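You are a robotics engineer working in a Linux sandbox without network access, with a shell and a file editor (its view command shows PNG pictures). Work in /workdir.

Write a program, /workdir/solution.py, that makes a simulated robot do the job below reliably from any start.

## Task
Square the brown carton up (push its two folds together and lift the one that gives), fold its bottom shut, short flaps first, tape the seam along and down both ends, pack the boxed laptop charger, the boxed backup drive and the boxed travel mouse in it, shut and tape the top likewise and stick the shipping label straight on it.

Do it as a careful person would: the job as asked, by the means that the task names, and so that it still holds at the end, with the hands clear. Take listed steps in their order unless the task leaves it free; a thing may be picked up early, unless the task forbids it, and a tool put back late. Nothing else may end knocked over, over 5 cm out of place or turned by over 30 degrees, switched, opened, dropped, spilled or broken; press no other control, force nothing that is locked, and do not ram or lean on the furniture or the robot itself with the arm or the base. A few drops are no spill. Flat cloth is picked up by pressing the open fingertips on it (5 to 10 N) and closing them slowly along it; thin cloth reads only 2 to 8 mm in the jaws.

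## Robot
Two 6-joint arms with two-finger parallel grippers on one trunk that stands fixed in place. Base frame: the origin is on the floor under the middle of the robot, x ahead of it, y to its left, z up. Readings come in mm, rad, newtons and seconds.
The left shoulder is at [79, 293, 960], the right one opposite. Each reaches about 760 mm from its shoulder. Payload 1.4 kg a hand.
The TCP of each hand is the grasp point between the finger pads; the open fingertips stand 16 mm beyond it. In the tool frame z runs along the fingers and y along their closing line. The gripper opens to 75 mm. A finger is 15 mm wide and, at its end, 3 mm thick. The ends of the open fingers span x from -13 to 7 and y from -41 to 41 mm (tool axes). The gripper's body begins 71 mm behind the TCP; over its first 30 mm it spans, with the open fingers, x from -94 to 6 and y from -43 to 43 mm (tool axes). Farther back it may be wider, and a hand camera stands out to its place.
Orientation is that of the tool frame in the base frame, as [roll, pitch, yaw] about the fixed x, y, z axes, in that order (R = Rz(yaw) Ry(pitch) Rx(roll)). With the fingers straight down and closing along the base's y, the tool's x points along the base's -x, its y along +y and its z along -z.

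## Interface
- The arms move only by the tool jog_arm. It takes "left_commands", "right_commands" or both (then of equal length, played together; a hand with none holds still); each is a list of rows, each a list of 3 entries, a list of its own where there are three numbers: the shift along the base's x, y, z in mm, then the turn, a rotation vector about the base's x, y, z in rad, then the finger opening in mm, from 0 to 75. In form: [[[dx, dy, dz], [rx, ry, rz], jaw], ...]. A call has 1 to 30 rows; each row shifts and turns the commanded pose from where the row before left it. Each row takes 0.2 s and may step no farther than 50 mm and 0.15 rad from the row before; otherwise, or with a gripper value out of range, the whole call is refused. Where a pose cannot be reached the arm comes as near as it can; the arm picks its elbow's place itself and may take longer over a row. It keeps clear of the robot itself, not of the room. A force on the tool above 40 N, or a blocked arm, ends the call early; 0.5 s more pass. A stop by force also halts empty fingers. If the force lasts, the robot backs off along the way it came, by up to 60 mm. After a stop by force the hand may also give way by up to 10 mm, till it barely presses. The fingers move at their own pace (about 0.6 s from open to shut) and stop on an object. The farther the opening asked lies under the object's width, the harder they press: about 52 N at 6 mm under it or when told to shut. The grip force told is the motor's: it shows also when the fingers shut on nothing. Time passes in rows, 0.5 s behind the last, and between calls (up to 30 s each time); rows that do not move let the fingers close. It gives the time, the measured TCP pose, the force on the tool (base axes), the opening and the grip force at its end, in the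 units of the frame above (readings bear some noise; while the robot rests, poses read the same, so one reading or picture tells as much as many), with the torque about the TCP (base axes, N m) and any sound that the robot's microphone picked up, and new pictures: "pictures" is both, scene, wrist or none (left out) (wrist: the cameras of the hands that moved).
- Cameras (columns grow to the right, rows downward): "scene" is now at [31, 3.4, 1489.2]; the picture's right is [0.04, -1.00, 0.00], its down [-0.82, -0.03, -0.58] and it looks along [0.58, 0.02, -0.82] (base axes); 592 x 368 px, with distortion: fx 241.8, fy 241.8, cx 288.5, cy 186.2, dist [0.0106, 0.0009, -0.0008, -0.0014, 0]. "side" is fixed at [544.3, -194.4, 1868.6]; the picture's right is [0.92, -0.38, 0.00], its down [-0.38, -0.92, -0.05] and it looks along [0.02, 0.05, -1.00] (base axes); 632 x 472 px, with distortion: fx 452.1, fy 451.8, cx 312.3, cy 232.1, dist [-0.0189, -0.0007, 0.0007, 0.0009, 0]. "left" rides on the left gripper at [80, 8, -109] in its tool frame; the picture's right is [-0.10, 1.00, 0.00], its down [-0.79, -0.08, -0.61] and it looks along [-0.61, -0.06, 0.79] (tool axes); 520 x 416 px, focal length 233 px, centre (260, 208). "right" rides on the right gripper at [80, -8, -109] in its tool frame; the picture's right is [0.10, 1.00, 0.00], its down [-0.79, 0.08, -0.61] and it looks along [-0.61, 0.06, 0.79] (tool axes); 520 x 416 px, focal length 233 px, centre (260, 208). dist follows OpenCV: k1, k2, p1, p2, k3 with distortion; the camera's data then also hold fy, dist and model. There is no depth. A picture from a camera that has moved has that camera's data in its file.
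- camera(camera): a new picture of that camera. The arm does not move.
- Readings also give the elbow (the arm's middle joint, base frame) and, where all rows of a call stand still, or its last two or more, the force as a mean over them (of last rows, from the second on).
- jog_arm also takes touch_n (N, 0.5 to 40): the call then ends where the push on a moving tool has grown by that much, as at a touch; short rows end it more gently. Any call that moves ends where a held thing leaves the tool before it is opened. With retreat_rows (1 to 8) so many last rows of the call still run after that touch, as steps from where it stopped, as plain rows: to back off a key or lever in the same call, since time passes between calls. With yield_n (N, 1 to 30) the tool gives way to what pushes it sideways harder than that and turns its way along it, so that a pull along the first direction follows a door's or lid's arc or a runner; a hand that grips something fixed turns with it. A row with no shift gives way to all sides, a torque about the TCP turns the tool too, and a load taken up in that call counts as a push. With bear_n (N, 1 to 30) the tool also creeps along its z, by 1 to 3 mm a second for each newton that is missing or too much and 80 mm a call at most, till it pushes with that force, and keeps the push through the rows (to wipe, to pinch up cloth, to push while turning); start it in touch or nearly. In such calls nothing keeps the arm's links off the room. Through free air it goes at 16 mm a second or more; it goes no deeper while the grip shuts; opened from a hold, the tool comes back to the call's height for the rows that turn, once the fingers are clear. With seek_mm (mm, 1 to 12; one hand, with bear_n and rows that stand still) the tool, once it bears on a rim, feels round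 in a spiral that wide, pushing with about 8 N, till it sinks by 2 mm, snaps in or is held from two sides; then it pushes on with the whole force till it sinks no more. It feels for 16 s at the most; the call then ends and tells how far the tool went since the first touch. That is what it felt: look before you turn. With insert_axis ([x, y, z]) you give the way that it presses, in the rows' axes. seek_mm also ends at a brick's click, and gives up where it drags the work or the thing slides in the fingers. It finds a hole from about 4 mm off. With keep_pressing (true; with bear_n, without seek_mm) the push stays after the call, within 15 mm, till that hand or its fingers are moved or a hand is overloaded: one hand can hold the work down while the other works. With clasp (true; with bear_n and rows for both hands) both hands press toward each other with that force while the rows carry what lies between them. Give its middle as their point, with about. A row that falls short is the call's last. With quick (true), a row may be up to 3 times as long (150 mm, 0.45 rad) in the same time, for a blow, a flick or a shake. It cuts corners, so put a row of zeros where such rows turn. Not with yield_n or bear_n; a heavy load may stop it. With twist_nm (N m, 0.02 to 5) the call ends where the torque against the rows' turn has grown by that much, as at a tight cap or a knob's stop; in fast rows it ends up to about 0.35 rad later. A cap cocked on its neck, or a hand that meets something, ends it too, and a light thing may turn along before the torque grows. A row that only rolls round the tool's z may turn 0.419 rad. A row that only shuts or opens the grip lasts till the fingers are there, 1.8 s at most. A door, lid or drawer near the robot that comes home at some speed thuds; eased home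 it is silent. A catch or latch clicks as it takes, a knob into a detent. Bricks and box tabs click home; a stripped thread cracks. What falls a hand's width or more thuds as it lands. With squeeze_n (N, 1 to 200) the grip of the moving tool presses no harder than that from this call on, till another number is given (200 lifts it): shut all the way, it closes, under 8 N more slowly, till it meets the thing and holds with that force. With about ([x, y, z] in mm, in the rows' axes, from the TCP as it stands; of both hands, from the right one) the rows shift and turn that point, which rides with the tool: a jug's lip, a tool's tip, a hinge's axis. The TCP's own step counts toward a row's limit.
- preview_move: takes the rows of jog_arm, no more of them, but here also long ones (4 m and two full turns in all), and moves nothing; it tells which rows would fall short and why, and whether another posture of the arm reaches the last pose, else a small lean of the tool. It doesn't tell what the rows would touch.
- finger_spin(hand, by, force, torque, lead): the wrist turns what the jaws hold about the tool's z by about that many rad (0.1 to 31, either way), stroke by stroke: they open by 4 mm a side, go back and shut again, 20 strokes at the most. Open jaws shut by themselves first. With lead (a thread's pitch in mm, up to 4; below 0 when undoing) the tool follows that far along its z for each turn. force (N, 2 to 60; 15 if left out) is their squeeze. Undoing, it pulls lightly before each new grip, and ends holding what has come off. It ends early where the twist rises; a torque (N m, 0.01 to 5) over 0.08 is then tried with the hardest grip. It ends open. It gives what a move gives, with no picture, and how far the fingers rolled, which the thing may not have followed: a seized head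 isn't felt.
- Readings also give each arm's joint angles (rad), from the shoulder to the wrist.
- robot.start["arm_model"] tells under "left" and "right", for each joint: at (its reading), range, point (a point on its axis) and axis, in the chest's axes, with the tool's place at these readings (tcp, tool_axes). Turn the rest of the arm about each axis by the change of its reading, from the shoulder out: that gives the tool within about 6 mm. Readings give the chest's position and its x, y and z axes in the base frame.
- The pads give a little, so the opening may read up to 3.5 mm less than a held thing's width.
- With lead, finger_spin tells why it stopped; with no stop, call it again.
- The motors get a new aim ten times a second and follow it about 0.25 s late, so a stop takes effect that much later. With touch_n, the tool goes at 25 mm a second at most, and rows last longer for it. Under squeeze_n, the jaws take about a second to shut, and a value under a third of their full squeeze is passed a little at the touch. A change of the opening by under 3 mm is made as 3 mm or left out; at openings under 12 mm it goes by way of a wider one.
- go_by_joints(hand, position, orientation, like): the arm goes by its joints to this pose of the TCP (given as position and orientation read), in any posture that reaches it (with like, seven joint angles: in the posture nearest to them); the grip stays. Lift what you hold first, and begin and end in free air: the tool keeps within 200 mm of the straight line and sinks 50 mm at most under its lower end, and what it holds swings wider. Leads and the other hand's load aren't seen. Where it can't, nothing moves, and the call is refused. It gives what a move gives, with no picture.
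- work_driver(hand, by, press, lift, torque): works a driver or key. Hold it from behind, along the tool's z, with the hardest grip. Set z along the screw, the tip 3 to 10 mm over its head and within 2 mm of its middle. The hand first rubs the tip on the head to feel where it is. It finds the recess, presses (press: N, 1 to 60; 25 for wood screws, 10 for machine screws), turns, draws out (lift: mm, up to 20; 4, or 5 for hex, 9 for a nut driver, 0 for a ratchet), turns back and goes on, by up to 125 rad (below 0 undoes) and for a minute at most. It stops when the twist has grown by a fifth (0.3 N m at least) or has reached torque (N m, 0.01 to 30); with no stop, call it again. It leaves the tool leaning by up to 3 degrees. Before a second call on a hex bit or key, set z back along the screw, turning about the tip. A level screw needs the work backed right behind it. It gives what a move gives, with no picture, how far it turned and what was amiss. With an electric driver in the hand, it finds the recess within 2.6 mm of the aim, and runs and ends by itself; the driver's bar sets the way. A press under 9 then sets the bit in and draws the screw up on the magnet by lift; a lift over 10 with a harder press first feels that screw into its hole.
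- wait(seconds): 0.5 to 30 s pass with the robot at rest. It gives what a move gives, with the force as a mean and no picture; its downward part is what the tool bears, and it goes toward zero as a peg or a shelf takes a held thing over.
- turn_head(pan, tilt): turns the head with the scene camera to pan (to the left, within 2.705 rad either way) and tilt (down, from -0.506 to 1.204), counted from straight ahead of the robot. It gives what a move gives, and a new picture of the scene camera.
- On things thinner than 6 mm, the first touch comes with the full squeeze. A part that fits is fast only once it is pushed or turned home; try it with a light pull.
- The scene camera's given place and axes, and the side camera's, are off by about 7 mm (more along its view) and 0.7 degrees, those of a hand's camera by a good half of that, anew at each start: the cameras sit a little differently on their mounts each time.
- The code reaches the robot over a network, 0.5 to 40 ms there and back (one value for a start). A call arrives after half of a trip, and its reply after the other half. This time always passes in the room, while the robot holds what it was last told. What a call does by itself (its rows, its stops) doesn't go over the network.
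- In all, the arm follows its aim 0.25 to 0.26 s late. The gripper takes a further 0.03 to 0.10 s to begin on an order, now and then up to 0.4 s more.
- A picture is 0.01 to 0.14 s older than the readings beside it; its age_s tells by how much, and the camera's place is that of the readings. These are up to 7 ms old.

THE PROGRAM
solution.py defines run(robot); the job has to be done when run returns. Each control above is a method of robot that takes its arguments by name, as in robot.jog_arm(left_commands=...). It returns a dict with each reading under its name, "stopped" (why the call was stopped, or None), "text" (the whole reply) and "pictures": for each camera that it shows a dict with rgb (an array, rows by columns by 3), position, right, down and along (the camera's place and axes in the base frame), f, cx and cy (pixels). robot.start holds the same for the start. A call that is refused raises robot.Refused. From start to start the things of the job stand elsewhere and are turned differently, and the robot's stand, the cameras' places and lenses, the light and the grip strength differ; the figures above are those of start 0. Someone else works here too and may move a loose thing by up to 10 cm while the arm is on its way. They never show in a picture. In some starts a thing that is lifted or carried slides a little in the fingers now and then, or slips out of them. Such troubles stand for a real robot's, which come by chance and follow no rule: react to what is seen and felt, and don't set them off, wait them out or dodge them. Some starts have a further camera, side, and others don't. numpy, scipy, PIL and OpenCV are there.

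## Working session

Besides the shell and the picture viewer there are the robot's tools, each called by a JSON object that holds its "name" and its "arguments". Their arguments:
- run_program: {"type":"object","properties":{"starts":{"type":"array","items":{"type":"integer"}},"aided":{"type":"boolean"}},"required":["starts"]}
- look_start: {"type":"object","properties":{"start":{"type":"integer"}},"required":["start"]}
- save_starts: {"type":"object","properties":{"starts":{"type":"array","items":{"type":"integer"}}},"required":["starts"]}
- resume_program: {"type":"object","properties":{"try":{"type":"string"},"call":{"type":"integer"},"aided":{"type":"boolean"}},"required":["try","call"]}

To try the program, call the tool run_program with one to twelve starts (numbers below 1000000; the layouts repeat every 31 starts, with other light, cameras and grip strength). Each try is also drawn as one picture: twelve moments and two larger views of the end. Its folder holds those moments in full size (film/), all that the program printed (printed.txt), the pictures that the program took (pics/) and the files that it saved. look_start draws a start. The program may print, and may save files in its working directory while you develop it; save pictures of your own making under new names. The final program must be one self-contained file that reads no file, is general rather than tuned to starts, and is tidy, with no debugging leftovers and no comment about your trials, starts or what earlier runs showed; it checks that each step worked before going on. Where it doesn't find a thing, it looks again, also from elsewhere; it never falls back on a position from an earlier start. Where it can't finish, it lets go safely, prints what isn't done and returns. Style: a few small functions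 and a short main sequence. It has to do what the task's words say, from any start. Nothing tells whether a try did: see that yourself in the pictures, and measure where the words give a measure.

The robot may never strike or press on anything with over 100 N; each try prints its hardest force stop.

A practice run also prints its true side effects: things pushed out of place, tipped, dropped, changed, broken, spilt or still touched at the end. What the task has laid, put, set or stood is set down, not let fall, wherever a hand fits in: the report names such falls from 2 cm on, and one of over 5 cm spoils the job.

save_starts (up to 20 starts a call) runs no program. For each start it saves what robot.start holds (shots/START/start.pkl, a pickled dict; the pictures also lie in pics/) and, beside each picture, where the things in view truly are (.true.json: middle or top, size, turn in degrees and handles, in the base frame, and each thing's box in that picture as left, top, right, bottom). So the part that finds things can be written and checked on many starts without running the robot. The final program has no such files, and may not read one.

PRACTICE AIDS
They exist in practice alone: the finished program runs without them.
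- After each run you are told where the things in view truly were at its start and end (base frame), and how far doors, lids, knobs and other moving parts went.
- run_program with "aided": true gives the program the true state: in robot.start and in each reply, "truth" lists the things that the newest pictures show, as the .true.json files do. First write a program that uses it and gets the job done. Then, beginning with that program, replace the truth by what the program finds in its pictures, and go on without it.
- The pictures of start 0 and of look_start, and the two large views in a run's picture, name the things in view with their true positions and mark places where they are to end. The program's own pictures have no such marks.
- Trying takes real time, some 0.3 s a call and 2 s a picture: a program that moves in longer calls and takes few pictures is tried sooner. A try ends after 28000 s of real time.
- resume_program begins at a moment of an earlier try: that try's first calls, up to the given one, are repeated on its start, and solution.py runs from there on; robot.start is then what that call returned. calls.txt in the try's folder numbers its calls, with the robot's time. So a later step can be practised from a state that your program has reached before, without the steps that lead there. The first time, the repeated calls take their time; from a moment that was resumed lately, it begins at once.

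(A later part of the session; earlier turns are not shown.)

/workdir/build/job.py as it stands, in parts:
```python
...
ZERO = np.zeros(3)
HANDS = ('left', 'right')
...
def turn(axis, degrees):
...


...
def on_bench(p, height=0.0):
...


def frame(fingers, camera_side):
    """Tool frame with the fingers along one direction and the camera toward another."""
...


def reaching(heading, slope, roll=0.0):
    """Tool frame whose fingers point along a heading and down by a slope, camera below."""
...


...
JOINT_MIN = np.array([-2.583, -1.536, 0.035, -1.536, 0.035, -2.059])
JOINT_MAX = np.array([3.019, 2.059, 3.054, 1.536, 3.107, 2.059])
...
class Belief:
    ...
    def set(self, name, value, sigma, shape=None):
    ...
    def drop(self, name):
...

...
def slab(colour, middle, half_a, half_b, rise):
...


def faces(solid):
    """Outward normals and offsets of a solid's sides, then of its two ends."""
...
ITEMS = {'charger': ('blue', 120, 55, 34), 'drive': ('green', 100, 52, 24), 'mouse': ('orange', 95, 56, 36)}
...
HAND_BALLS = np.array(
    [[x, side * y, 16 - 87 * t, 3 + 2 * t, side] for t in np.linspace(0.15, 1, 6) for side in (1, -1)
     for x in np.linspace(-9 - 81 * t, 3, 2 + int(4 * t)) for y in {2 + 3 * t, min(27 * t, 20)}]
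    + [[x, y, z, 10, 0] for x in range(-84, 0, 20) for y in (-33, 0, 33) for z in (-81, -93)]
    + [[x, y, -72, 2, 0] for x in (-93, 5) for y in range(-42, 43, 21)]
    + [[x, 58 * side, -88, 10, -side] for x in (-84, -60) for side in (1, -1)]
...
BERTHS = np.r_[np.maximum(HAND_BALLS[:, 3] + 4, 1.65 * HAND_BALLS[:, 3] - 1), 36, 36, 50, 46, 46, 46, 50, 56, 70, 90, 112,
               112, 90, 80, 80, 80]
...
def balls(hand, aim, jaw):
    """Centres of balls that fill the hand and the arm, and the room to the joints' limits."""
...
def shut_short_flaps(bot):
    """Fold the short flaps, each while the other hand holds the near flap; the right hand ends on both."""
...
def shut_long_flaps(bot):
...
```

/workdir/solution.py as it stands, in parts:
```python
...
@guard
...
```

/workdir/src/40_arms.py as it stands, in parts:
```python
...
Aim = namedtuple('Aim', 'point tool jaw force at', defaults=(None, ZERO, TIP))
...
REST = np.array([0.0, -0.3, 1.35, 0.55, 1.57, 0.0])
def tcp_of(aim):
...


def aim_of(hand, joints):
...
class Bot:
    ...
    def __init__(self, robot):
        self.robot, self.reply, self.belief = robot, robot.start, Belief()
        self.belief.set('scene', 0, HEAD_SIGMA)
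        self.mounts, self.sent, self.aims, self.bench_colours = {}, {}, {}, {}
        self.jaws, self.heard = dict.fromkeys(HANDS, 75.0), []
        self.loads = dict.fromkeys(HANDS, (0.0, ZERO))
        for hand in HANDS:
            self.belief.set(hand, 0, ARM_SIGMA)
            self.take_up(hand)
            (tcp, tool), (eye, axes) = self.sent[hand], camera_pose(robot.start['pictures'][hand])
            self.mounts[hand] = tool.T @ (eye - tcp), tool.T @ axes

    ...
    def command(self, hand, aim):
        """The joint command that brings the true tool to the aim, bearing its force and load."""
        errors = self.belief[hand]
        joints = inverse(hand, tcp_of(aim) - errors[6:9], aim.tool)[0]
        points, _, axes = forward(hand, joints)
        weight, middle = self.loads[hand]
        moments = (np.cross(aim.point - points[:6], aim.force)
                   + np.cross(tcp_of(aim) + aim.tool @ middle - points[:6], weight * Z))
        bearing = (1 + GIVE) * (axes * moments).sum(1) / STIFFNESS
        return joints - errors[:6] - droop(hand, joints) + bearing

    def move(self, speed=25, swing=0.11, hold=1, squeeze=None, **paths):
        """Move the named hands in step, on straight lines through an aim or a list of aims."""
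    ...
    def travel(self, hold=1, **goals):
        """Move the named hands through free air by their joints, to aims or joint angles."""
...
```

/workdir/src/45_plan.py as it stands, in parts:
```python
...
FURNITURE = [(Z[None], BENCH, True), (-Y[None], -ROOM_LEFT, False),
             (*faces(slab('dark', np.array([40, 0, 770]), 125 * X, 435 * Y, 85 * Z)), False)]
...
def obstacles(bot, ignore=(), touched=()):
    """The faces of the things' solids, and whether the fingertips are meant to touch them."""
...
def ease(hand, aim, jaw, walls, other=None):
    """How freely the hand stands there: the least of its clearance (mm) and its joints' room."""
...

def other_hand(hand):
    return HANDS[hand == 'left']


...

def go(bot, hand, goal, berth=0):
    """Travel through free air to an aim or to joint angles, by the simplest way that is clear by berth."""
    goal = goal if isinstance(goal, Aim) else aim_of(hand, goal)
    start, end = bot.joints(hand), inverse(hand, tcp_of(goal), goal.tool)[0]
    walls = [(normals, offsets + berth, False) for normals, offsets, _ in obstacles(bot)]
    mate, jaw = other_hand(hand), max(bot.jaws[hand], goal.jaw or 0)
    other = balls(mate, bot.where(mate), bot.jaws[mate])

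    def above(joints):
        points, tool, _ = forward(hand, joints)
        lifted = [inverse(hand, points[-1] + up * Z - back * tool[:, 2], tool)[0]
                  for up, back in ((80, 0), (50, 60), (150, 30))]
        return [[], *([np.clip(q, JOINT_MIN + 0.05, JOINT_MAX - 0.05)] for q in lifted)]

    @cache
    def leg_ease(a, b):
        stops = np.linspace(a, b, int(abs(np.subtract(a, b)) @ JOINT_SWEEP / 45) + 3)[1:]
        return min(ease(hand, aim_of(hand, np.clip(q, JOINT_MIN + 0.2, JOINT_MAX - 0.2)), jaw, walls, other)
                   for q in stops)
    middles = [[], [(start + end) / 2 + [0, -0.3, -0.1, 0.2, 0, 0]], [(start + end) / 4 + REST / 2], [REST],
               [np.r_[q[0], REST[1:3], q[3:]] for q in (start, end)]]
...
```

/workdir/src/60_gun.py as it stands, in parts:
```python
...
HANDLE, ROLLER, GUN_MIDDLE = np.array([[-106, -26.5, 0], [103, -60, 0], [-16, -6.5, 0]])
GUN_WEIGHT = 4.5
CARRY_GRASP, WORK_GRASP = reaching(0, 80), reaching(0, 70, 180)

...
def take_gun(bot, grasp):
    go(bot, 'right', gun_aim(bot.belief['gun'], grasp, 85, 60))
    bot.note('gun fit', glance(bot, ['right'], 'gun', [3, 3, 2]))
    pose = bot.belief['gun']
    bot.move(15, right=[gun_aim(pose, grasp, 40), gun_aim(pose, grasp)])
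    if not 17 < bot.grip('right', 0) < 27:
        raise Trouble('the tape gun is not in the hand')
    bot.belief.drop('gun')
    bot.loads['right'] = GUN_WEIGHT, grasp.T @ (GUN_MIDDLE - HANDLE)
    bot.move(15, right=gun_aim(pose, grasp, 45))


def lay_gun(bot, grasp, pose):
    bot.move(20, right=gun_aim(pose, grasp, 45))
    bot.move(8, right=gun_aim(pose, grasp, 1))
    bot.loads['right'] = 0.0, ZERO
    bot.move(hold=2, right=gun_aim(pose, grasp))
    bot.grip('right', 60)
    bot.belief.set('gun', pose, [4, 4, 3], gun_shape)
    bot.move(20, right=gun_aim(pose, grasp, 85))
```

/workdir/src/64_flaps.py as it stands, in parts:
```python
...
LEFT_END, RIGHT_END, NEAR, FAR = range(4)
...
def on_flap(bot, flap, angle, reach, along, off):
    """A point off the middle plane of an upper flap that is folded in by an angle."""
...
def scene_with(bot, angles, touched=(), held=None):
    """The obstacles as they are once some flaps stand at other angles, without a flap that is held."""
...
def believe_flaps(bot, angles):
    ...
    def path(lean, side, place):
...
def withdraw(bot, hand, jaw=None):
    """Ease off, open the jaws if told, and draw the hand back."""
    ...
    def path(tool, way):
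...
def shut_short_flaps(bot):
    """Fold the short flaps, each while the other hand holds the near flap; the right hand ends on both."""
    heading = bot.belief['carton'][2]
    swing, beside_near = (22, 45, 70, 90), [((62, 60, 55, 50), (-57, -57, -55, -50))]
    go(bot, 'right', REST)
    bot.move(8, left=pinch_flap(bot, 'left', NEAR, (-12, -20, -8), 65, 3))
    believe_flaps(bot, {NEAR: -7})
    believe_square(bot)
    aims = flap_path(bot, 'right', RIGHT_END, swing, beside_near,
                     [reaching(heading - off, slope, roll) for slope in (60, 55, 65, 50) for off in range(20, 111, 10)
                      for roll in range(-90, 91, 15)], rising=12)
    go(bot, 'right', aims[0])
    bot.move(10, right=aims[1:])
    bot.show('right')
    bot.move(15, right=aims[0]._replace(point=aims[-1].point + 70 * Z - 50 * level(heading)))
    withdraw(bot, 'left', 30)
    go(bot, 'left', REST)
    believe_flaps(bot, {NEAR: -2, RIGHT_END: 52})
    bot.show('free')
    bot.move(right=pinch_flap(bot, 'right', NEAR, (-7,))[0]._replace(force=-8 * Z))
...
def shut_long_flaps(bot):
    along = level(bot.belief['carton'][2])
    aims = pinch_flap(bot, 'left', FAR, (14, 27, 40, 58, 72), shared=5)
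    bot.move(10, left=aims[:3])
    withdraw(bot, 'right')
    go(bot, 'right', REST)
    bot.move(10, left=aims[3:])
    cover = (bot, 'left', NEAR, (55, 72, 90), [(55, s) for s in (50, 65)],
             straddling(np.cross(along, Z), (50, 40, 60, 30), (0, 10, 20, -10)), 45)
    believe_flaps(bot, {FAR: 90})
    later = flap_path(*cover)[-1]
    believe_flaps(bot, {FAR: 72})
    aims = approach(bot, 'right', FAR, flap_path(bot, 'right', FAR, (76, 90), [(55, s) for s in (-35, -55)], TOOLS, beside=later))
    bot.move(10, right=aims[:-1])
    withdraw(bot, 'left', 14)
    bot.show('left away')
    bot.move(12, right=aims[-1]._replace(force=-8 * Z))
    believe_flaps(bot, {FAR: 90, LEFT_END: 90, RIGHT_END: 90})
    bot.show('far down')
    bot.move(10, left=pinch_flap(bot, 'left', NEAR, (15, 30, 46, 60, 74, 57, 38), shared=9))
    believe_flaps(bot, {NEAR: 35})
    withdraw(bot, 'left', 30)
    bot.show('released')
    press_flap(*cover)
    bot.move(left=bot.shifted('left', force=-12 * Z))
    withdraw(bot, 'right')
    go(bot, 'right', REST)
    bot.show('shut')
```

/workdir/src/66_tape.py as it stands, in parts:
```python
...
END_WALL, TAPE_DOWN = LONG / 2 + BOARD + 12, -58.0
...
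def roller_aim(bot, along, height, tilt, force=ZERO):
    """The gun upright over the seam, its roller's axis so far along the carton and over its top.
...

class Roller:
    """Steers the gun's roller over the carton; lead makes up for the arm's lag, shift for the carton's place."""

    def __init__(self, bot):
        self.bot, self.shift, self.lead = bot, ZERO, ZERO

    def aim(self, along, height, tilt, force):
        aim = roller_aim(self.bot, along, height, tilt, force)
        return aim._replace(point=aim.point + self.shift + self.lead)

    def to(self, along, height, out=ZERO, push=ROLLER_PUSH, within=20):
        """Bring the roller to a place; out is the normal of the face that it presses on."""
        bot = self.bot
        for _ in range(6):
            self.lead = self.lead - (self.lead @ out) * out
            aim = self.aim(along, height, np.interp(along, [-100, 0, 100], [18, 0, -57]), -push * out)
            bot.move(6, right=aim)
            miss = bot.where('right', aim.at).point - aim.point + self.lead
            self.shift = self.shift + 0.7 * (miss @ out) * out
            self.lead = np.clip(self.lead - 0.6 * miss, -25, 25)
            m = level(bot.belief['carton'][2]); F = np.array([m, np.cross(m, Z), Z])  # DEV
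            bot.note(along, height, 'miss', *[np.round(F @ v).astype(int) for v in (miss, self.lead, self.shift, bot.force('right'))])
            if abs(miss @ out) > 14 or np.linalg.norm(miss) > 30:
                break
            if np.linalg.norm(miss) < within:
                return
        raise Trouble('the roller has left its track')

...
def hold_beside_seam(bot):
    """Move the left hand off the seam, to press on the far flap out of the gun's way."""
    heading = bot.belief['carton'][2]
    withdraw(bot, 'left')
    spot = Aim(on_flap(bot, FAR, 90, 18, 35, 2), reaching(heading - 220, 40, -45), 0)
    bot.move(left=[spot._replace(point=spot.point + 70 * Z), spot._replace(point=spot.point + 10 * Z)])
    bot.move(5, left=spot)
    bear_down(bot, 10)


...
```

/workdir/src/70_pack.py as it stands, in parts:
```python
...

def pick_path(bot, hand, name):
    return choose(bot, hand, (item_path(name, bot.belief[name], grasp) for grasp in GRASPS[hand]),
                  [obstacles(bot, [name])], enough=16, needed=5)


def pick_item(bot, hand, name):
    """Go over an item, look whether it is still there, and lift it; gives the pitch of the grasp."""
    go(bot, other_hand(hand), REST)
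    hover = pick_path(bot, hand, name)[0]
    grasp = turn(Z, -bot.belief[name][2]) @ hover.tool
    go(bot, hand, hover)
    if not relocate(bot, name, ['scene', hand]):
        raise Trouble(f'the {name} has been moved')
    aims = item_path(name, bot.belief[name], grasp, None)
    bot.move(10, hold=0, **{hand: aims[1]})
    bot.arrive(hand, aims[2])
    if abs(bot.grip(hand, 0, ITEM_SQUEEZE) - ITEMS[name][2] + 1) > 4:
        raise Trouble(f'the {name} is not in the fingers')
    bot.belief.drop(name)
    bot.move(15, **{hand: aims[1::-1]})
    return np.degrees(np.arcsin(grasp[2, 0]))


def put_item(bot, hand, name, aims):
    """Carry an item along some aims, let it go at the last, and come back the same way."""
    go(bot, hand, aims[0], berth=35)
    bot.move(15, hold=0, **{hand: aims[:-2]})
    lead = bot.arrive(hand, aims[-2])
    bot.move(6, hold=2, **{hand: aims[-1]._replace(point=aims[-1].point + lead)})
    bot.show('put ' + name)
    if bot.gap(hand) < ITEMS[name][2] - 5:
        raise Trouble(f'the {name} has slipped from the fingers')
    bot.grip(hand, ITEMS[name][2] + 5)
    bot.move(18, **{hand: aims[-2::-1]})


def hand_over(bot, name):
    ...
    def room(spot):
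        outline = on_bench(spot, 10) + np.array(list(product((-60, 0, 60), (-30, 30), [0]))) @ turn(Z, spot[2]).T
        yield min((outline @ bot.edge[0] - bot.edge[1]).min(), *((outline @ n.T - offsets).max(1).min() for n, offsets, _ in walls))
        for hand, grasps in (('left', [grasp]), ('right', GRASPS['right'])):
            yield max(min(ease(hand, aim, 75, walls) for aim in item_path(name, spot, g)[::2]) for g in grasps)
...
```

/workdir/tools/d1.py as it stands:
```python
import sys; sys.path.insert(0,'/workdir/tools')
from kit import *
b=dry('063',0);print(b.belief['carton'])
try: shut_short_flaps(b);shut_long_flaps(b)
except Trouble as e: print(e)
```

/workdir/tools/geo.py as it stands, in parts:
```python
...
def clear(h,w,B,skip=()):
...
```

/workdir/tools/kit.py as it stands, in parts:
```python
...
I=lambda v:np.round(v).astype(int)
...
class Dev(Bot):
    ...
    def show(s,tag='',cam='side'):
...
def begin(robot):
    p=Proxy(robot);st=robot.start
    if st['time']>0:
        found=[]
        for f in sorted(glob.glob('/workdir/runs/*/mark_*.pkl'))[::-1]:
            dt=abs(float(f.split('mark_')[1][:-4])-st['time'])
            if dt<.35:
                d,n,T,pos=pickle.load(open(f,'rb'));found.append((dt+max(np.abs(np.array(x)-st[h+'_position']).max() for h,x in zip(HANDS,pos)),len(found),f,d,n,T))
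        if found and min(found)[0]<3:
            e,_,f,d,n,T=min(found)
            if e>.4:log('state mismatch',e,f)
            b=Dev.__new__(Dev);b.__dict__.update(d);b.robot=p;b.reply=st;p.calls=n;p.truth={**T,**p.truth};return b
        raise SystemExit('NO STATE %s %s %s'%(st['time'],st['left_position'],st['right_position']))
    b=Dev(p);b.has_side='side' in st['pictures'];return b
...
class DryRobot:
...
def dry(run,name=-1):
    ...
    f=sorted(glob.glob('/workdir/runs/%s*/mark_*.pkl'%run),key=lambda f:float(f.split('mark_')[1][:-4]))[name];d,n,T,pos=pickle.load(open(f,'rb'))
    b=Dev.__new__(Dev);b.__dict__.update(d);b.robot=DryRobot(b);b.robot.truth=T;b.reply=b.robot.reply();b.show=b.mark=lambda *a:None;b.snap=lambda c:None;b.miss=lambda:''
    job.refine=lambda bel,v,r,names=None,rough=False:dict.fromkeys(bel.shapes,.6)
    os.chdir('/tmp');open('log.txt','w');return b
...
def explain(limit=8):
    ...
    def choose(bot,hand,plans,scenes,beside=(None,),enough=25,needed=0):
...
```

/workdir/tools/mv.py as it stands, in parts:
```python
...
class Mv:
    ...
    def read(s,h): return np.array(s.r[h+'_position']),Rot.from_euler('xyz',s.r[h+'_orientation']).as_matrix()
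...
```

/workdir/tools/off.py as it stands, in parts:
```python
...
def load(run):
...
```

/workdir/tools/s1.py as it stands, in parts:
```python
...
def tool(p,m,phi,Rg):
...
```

View /workdir/v/g.png

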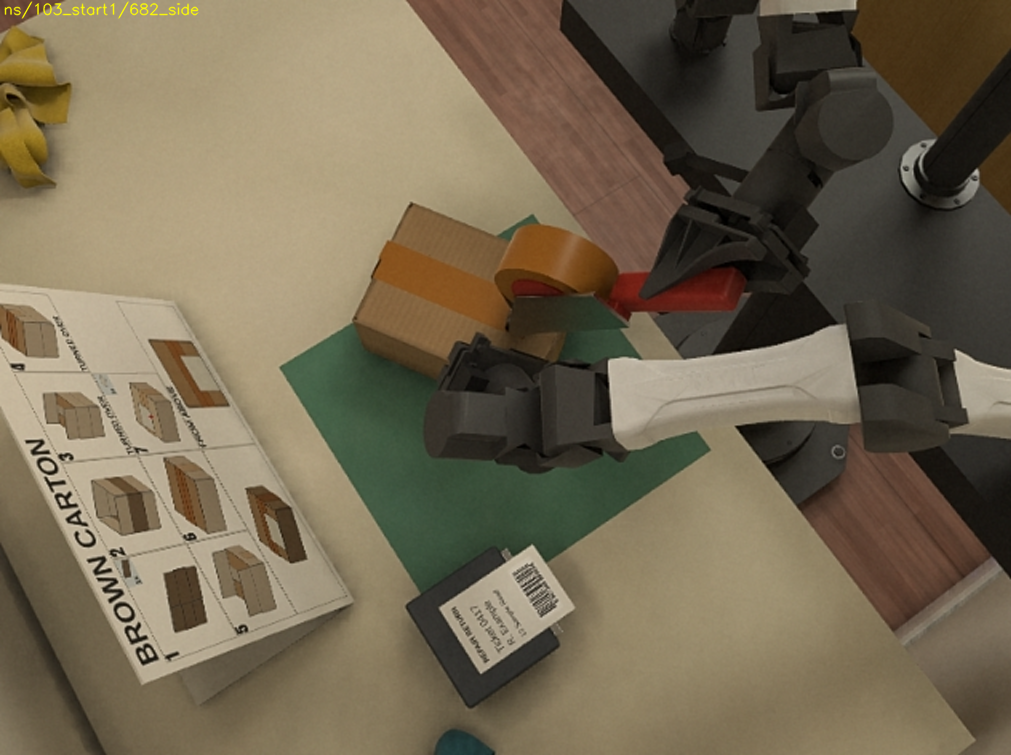

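```bash
cd /workdir && grep -n "heard" runs/09[0-3]_start1/log.txt | cut -c1-150; sed -n 1,200p tools/d1.py | head -5 >/dev/null; ls runs/103_start1/pics | tail -12 | tr '\n' ' '; ls runs/103_start1/film | head -30 | tr '\n' ' '
```

```text
runs/091_start1/log.txt:5:   ~ heard: rip
runs/091_start1/log.txt:7:   ~ heard: rip
runs/091_start1/log.txt:10:   ~ heard: rip
runs/091_start1/log.txt:12:   ~ heard: rip
runs/091_start1/log.txt:23:   ~ heard: rip
runs/091_start1/log.txt:25:   ~ heard: rip
runs/091_start1/log.txt:28:   ~ heard: rip
runs/091_start1/log.txt:31:   ~ heard: rip
runs/091_start1/log.txt:33:   ~ heard: rip
runs/091_start1/log.txt:41:   ~ heard: rip
runs/091_start1/log.txt:43:   ~ heard: rip
runs/091_start1/log.txt:47:   ~ heard: rip
runs/091_start1/log.txt:50:   ~ heard: rip
runs/092_start1/log.txt:3:   ~ heard: snap, rip
runs/092_start1/log.txt:6:   ~ heard: rip
runs/092_start1/log.txt:8:   ~ heard: rip
runs/092_start1/log.txt:16:   ~ heard: snap
runs/093_start1/log.txt:19:   # heard ['rip', 'rip']
runs/093_start1/log.txt:36:   # heard ['rip', 'rip', 'rip', 'rip', 'rip']
runs/093_start1/log.txt:57:   # heard ['rip', 'rip', 'rip', 'rip', 'rip', 'rip', 'rip']
runs/093_start1/log.txt:73:   # heard ['rip', 'rip', 'rip']
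runs/093_start1/log.txt:76:   ~ heard: snap
619_left.json 619_left.png 620_right.json 620_right.png 622_side.json 622_side.png 626_side.json 626_side.png 630_right.json 630_right.png 682_side.json 682_side.png 00_547s.png 01_609s.png 02_652s.png 03_716s.png 04_776s.png 05_815s.png 06_865s.png 07_899s.png 08_943s.png 09_986s.png 10_1016s.png 11_1104s.png 
```

```bash
cd /workdir && python3 - <<'EOF'
p='src/45_plan.py';s=open(p).read()
s=s.replace('''def other_hand(hand):''','''def clearance(points, walls):
    return min((points @ normals.T - offsets).max(1).min() for normals, offsets, _ in walls)


def other_hand(hand):''')
s=s.replace('''def go(bot, hand, goal, berth=0):
    """Travel through free air to an aim or to joint angles, by the simplest way that is clear by berth."""''','''def go(bot, hand, goal):
    """Travel through free air to an aim or to joint angles, by the simplest way that is clear."""''')
s=s.replace('''    walls = [(normals, offsets + berth, False) for normals, offsets, _ in obstacles(bot)]
    mate, jaw = other_hand(hand), max(bot.jaws[hand], goal.jaw or 0)
''','''    walls, mate, jaw = obstacles(bot), other_hand(hand), max(bot.jaws[hand], goal.jaw or 0)
''')
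s=s.replace('''        return min(ease(hand, aim_of(hand, np.clip(q, JOINT_MIN + 0.2, JOINT_MAX - 0.2)), jaw, walls, other)
                   for q in stops)
''','''        aims = [aim_of(hand, np.clip(q, JOINT_MIN + 0.2, JOINT_MAX - 0.2)) for q in stops]
        return min(min(ease(hand, aim, jaw, walls, other),
                       clearance(tcp_of(aim) + bot.loads[hand].bulk @ aim.tool.T, walls + FURNITURE)) for aim in aims)
''')
s=s.replace("/ 45) + 3)[1:]","/ 30) + 3)[1:]")
open(p,'w').write(s)
p='src/40_arms.py';s=open(p).read()
s=s.replace('''GIVE = ''','''Load = namedtuple('Load', 'weight middle bulk', defaults=(0.0, ZERO, ZERO[None]))
Load.__doc__ = 'What a hand holds: its weight, its middle and points that outline it, in the tool frame.'
GIVE = ''',1)
s=s.replace("dict.fromkeys(HANDS, (0.0, ZERO))","dict.fromkeys(HANDS, Load())").replace("weight, middle = self.loads[hand]","weight, middle, _ = self.loads[hand]")
open(p,'w').write(s)
p='src/60_gun.py';s=open(p).read()
s=s.replace("GUN_WEIGHT = 4.5\n","GUN_WEIGHT, GUN_PARTS = 4.5, (((-60, 118), (-74, 54), (-30, 30)), ((-192, -60), (-38, -15), (-17, 17)))\n")
s=s.replace("""    bot.loads['right'] = GUN_WEIGHT, grasp.T @ (GUN_MIDDLE - HANDLE)
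""","""    bulk = np.vstack([list(product(*part)) for part in GUN_PARTS])
    bot.loads['right'] = Load(GUN_WEIGHT, (GUN_MIDDLE - HANDLE) @ grasp, (bulk - HANDLE) @ grasp)
""").replace("bot.loads['right'] = 0.0, ZERO","bot.loads['right'] = Load()")
open(p,'w').write(s)
p='src/70_pack.py';s=open(p).read()
s=s.replace(", berth=35)",")")
s=s.replace('''def pick_path(''','''def item_bulk(name):
    """Points on an item's sides, about the middle of its top."""
    _, length, width, height = ITEMS[name]
    return np.array(list(product(np.linspace(-length, length, 5) / 2, (-width / 2, width / 2), (0, -height))))


def pick_path(''')
s=s.replace("""    bot.belief.drop(name)
""","""    bot.belief.drop(name)
    bot.loads[hand] = Load(1.5, ZERO, item_bulk(name) @ grasp)
""")
s=s.replace("""ITEMS[name][2] + 5)
""","""ITEMS[name][2] + 5)
    bot.loads[hand] = Load()
""")
old=s[s.index("        outline = on_bench(spot"):s.index("        for hand, grasps in (('left'")]
s=s.replace(old,"""        outline = on_bench(spot, ITEMS[name][3]) + item_bulk(name) @ turn(Z, spot[2]).T
        yield min((outline @ bot.edge[0] - bot.edge[1]).min(), clearance(outline, walls))
""")
open(p,'w').write(s)
p='src/66_tape.py';s=open(p).read()
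s=s.replace("""    def aim(self, along, height, tilt, force):
        aim = roller_aim(self.bot, along, height, tilt, force)""","""    def aim(self, along, height, tilt, force):
        aim = roller_aim(self.bot, along, height, tilt, force)""")
s=s.replace("np.interp(along, [-100, 0, 100], [18, 0, -57])","gun_tilt(along)")
s=s.replace('''class Roller:''','''def gun_tilt(along):
    return np.interp(along, [-100, 0, 100], [18, 0, -57])


def gun_walls(aim):
    """The held gun as obstacles."""
    axes = aim.tool @ WORK_GRASP.T
    parts = [(np.mean(part, 1), np.ptp(part, 1) / 2) for part in GUN_PARTS]
    return [(*faces(slab('red', tcp_of(aim) + axes @ (middle - HANDLE - half * Z), *(axes * half * [1, 1, 2]).T)), False)
            for middle, half in parts]


class Roller:''')
old=s[s.index("    heading = bot.belief['carton'][2]\n    withdraw(bot, 'left')"):s.index("    bot.move(left=[spot._replace(point=spot.point + 70")]
new='''    heading = bot.belief['carton'][2]
    passes = [roller_aim(bot, along, 13, gun_tilt(along)) for along in (-30, 20, 60, 100)]
    passes += [roller_aim(bot, END_WALL + off, height, tilt) for off, height, tilt in
               ((0, 0, -57), (0, TAPE_DOWN, -57), (0, TAPE_DOWN, -35), (30, TAPE_DOWN, -57))]
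    spots = (Aim(on_flap(bot, FAR, 90, 18, along, 2), reaching(heading - off, slope, roll), 0)
             for along in (35, 55, 15) for slope in (40, 30, 50) for off in (220, 210, 230, 200, 190) for roll in (-45, -90, 0))
    spot = choose(bot, 'left', ([spot] * len(passes) for spot in spots),
                  [scene_with(bot, {}, range(4)) + gun_walls(aim) for aim in passes], passes, 14)[0]
    withdraw(bot, 'left')
'''
s=s.replace(old,new)
open(p,'w').write(s)
p='src/64_flaps.py';s=open(p).read()
s=s.replace("""    withdraw(bot, 'right')
    go(bot, 'right', REST)
    bot.show('shut')""","""    withdraw(bot, 'right')
    go(bot, 'right', REST)
    believe_flaps(bot, dict.fromkeys(range(4), 90))
    bot.show('shut')""")
open(p,'w').write(s)
p='tools/kit.py';s=open(p).read()
s=s.replace("b.robot=p;b.reply=st;","b.loads={h:Load(*l) for h,l in b.loads.items()};b.robot=p;b.reply=st;").replace("b.robot=DryRobot(b);","b.loads={h:Load(*l) for h,l in b.loads.items()};b.robot=DryRobot(b);")
open(p,'w').write(s)
EOF
python3 tools/build.py; cat > tools/g6.py <<'EOF'
import sys; sys.path.insert(0,'/workdir/tools')
from kit import *
explain(14)
for rm in(167,94.5):
  for x,y,psi in((440,-165,129),(465,-178,122.6),(455,-170,127),(455,-145,124),(440,-150,120),(470,-160,132)):
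    b=dry('035');b.belief.set('carton',[x,y,psi,0,90,90,90,90],[1]*8,partial(box_shape,rm));b.travel(left=REST,right=REST);b.jaws['right']=22
    print(rm,x,y,psi,end='');hold_beside_seam(b)
EOF
python3 tools/g6.py | cut -c1-250
```

```text
167 440 -165 129   hold_beside_seam left (-91, 30, -90) ['0:13 [3 4 3]~w-3t', '1:13 [3 4 3]~w-3t', '2:13 [3 4 3]~w-3t', '3:11 arm10~other[-90   5 -71]', '4:6 arm10~other[-90  -5 -71]', '5:13 [3 4 3]~w-3t', '6:13 [3 4 3]~w-3t', '7:13 [3 4 3]~w-3t']
167 465 -178 122.6   hold_beside_seam left (-77, 30, 0) ['0:2 [3 2 3]~w-3t', '1:2 [3 2 3]~w-3t', '2:-19 [-84 -58 -88]~w-2', '3:-19 [-84 -58 -88]~w-2', '4:-22 arm9~other[-90  -5 -71]', '5:2 [3 2 3]~w-3t', '6:-19 [-84 -58 -88]~w-2', '7:-10 arm10~othera
167 455 -170 127   hold_beside_seam left (-73, 30, -45) ['0:-5 [3 4 3]~w-3t', '1:-5 [3 4 3]~w-3t', '2:-5 [3 4 3]~w-3t', '3:-5 [3 4 3]~w-3t', '4:-5 [3 4 3]~w-3t', '5:-5 [3 4 3]~w-3t', '6:-5 [3 4 3]~w-3t', '7:-5 [3 4 3]~w-3t']
167 455 -145 124   hold_beside_seam left (-76, 30, 0) ['0:2 [3 2 3]~w-3t', '1:2 [3 2 3]~w-3t', '2:-19 [-84 -58 -88]~w-2', '3:-19 [-84 -58 -88]~w-2', '4:-21 arm9~other[-90 -20 -71]', '5:2 [3 2 3]~w-3t', '6:-19 [-84 -58 -88]~w-2', '7:-9 arm10~otherarm1
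167 440 -150 120   hold_beside_seam left (-70, 30, -45) ['0:-5 [3 4 3]~w-3t', '1:-5 [3 4 3]~w-3t', '2:-5 [3 4 3]~w-3t', '3:-22 arm9~other[-93   0 -72]', '4:-31 arm9~other[-93 -21 -72]', '5:-24 [  86    0 -124]~w-2', '6:-6 arm6~w-1', '7:-24 arm10~othe
167 470 -160 132   hold_beside_seam left (-88, 30, -90) ['0:13 [3 4 3]~w-3t', '1:13 [3 4 3]~w-3t', '2:13 [3 4 3]~w-3t', '3:13 [3 4 3]~w-3t', '4:11 arm10~other[-90   5 -71]', '5:13 [3 4 3]~w-3t', '6:13 [3 4 3]~w-3t', '7:13 [3 4 3]~w-3t']
94.5 440 -165 129   hold_beside_seam left (-91, 30, -90) ['0:13 [3 4 3]~w-3t', '1:13 [3 4 3]~w-3t', '2:13 [3 4 3]~w-3t', '3:13 [3 4 3]~w-3t', '4:13 [3 4 3]~w-3t', '5:13 [3 4 3]~w-3t', '6:13 [3 4 3]~w-3t', '7:13 [3 4 3]~w-3t']
94.5 465 -178 122.6   hold_beside_seam left (-77, 30, -45) ['0:-5 [3 4 3]~w-3t', '1:-5 [3 4 3]~w-3t', '2:-5 [3 4 3]~w-3t', '3:-5 [3 4 3]~w-3t', '4:-11 arm10~other[-93 -42 -72]', '5:-5 [3 4 3]~w-3t', '6:-5 [3 4 3]~w-3t', '7:-5 [3 4 3]~w-3t']
94.5 455 -170 127   hold_beside_seam left (-73, 40, -45) ['0:13 [3 4 3]~w-3t', '1:13 [3 4 3]~w-3t', '2:11 [  5 -42 -72]~w-2', '3:7 [  86    0 -124]~w-2', '4:3 [  86    0 -124]~w-2', '5:3 [  86    0 -124]~w-2', '6:3 [  86    0 -124]~w-2', '7:3 [  86  
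94.5 455 -145 124   hold_beside_seam left (-76, 30, -45) ['0:-5 [3 4 3]~w-3t', '1:-5 [3 4 3]~w-3t', '2:-5 [3 4 3]~w-3t', '3:-5 [3 4 3]~w-3t', '4:-8 arm10~other[-93 -42 -72]', '5:-5 [3 4 3]~w-3t', '6:-5 [3 4 3]~w-3t', '7:-5 [3 4 3]~w-3t']
94.5 440 -150 120   hold_beside_seam left (-80, 30, 0) ['0:2 [3 2 3]~w-3t', '1:2 [3 2 3]~w-3t', '2:-19 [-84 -58 -88]~w-2', '3:-19 [-84 -58 -88]~w-2', '4:-19 [-84 -58 -88]~w-2', '5:2 [3 2 3]~w-3t', '6:-19 [-84 -58 -88]~w-2', '7:-7 arm13~otherarm1']
94.5 470 -160 132   hold_beside_seam left (-88, 30, -90) ['0:13 [3 4 3]~w-3t', '1:13 [3 4 3]~w-3t', '2:13 [3 4 3]~w-3t', '3:13 [3 4 3]~w-3t', '4:13 [3 4 3]~w-3t', '5:13 [3 4 3]~w-3t', '6:13 [3 4 3]~w-3t', '7:13 [3 4 3]~w-3t']
```

```bash
cd /workdir && cat > tools/g7.py <<'EOF'
import sys; sys.path.insert(0,'/workdir/tools')
from kit import *
b=dry('103');print(b.belief['carton'])
Q=np.loadtxt('/workdir/runs/103_start1/q.txt');ql=[q for q in Q if q[0]==1][-1][7:13]
L=aim_of('left',ql);bl=job.balls('left',L,0)[0];n=len(job.HAND_BALLS)
for along in(60,70,75,80):
    a=roller_aim(b,along,13,gun_tilt(along));c=job.balls('right',a,22)[0]
    G=cdist(c,bl)-job.BERTHS-job.BERTHS[:,None];o=np.argsort(G.ravel())
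    nm=lambda i:str(I(job.HAND_BALLS[i,:3])) if i<n else 'arm%d'%(i-n)
    print(along,[(round(G.ravel()[k]),nm(k//len(bl)),nm(k%len(bl))) for k in o[:4]])
EOF
python3 tools/g7.py; cat > tools/g5.py <<'EOF'
import sys; sys.path.insert(0,'/workdir/tools')
from kit import *
explain(6)
for x,y,psi in((455,-165,133),(455,-150,137)):
  for rm in(167,94.5):
    b=dry('035');b.belief.set('carton',[x,y,psi,-16*(rm>100),0,0,0,-5],[1]*8,partial(box_shape,rm));b.travel(left=REST,right=REST)
    print(x,y,psi,rm);shut_short_flaps(b);shut_long_flaps(b)
EOF
python3 tools/g5.py | grep -v "\[\]"
```

```text
[ 465.8 -179.1  122.6    2.3   90.8   79.3   90.    92.2]
60 [(49, '[-84  58 -88]', 'arm10'), (49, '[-84  58 -88]', 'arm11'), (54, '[-93  42 -72]', 'arm11'), (54, '[-93  42 -72]', 'arm10')]
70 [(17, '[-84  58 -88]', 'arm11'), (17, '[-84  58 -88]', 'arm10'), (19, '[-93  42 -72]', 'arm11'), (19, '[-93  42 -72]', 'arm10')]
75 [(3, '[-84  58 -88]', 'arm10'), (3, '[-84  58 -88]', 'arm11'), (3, '[-93  42 -72]', 'arm10'), (3, '[-93  42 -72]', 'arm11')]
80 [(-11, '[-93  42 -72]', 'arm11'), (-11, '[-93  42 -72]', 'arm10'), (-10, '[-84  58 -88]', 'arm10'), (-10, '[-84  58 -88]', 'arm11')]
455 -165 133 167
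   flap_path right (73, 72, 30) ['2:-0 [3 4 3]~w-5t', '4:4 [  3  13 -27]~w-3', '5:1 [  3 -20 -56]~w-3', '6:1 [  3   5 -71]~w-3']
   pinch_flap left (-67, 23, -42) ['6:2 [-23  13 -27]~w-1']
455 -165 133 94.5
   flap_path right (63, 77, 0) ['2:5 [  3   9 -12]~w-3', '4:2 [  3  13 -27]~w-3', '5:1 [  3  18 -41]~w-3', '6:0 [  3  20 -71]~w-3']
   pinch_flap left (-67, 23, -42) ['6:2 [-23  13 -27]~w-1']
455 -150 137 167
   flap_path right (67, 72, 15) ['2:-4 [3 4 3]~w-5t', '3:6 [  3   9 -12]~w-3', '4:1 [  3  13 -27]~w-3', '5:0 [  3  18 -41]~w-3', '6:-4 arm9~otherarm1']
   pinch_flap left (-63, 23, -42) ['6:2 [-23  13 -27]~w-1']
455 -150 137 94.5
   flap_path right (77, 72, 15) ['2:5 [  3   9 -12]~w-3', '3:5 [  3   9 -12]~w-3', '4:1 [  3  13 -27]~w-3', '5:-1 [  3  18 -41]~w-3', '6:-2 arm9~otherarm1']
   pinch_flap left (-33, 3, 72) ['4:3 [-21  -2   3]~other[-62  18 -41]', '6:4 [  3 -13 -27]~w-6t']
   pinch_flap left (-63, 23, -42) ['6:2 [-23  13 -27]~w-1']
```

```bash
cd /workdir && ls runs/059_start1 runs/058_start1 | head -20 | tr '\n' ' '; for r in 058 059; do echo "== $r"; grep -v "^import\|^from" runs/${r}_start1/solution.py | cut -c1-230 | head -40; done; python3 - <<'EOF'
import pickle,numpy as np
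L=pickle.load(open('/workdir/tools/layouts.pkl','rb'))
print([tuple(np.round(L[s]['feeder']).astype(int).tolist()) for s in range(31)])
EOF
```

```text
runs/058_start1: calls.txt film film.png log.txt mark_567.4.pkl mark_577.0.pkl pics printed.txt q.txt solution.py  runs/059_start1: calls.txt film film.png log.txt mark_585.8.pkl mark_594.8.pkl pics == 058
@guard
def run(b):
    T=truths(b.robot.truth);log(T['feeder'],b.belief['feeder'])
    f=T['feeder'];o,u,v=placed(f);h=f[2]+90
    go(b,'right',REST)
    t=reaching(10,40);go(b,'right',Aim(np.array([640,-290,960.]),reaching(15,25),75));b.snap('right');go(b,'right',REST)
    end=o-57*v+75*Z
    for s,d,r in((45,110,0),(25,70,0)):
        t=reaching(h,s,r);go(b,'left',Aim(end-t@[-10,0,d],t,75));b.snap('left')
    t=reaching(h,20,90);go(b,'left',Aim(end-t@[0,0,60],t,30,at=ZERO));b.snap('left');b.mark('at label')
    b.move(8,left=Aim(end-t@[0,0,2],t,30,at=ZERO));b.snap('left');log(b.grip('left',0));b.snap('left')
    b.move(5,left=b.shifted('left',-20*v+6*Z));b.snap('left');b.show()
    b.move(8,left=b.shifted('left',-60*v+40*Z));b.snap('left');b.show();b.snap('scene');log(b.robot.truth['shipping label'],b.reply['text'][:80]);b.mark('label held')
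== 059
def lab(b,tag):
    b.show(tag);t=b.robot.truth.get('shipping label');c=b.robot.truth['brown carton'];m=level(b.belief['carton'][2])
    d=np.array(t['centre'])-c['centre'];log(tag,'label',I([d@m,d@np.cross(Z,m),t['centre'][2]]),{k:v for k,v in t.items() if k not in('name','centre','box')})
@guard
def run(b):
    pose=b.belief['carton'];m=level(pose[2]);n=np.cross(Z,m);top=on_bench(pose,rim(b)+BOARD/2)+33*n
    far=np.array([0,0,116.])
    def hold(slope,up): return Aim(top-57*m+up*Z,reaching(pose[2]-180,slope,90),None,at=far)
    b.move(left=b.shifted('left',80*Z))
    b.travel(left=hold(25,50));b.snap('left');lab(b,'over')
    b.move(8,left=hold(25,8));b.snap('left');lab(b,'touch')
    b.move(8,left=hold(14,0));b.snap('left');lab(b,'low');b.mark('low')
    def press(tool): return [Aim(top+s*m+up*Z,tool,0) for s,up in((-45,50),(-45,3),(0,3))]
    aims=choose(b,'right',map(press,[t for t in TOOLS if -0.5<t[:,2]@m<0.1 and t[2,2]<-.7]),[obstacles(b)],[b.where('left')])
    go(b,'right',aims[0]);b.move(10,right=aims[1]);b.move(right=aims[1]._replace(force=-8*Z));lab(b,'pressed');b.snap('left')
    b.move(8,right=aims[2]._replace(force=-8*Z));lab(b,'wiped');b.snap('left');b.mark('wiped')
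    b.grip('left',12);b.snap('left');b.move(8,left=b.shifted('left',40*m+8*Z));b.snap('left');lab(b,'let go')
    b.move(left=b.shifted('left',50*m+50*Z));b.snap('left')
    b.move(8,right=b.shifted('right',50*m));b.move(right=b.shifted('right',60*Z,force=ZERO));b.snap('left');lab(b,'end')
[(607, 66, -94), (614, 120, -90), (585, 103, -60), (614, 184, -84), (547, 96, -97), (592, 166, -99), (627, 175, -99), (581, 83, -72), (672, 68, -84), (662, 112, -94), (562, 112, -83), (664, 70, -90), (664, 144, -99), (535, 115, -72), (626, 91, -52), (672, 63, -91), (664, 70, -90), (651, 66, -92), (582, 101, -124), (572, 68, -91), (666, 164, -99), (664, 70, -90), (639, -45, -135), (664, 70, -90), (646, 159, -90), (753, 65, -94), (639, 67, -94), (659, 93, -94), (605, 185, -77), (671, 59, -80), (559, 92, -92)]
```

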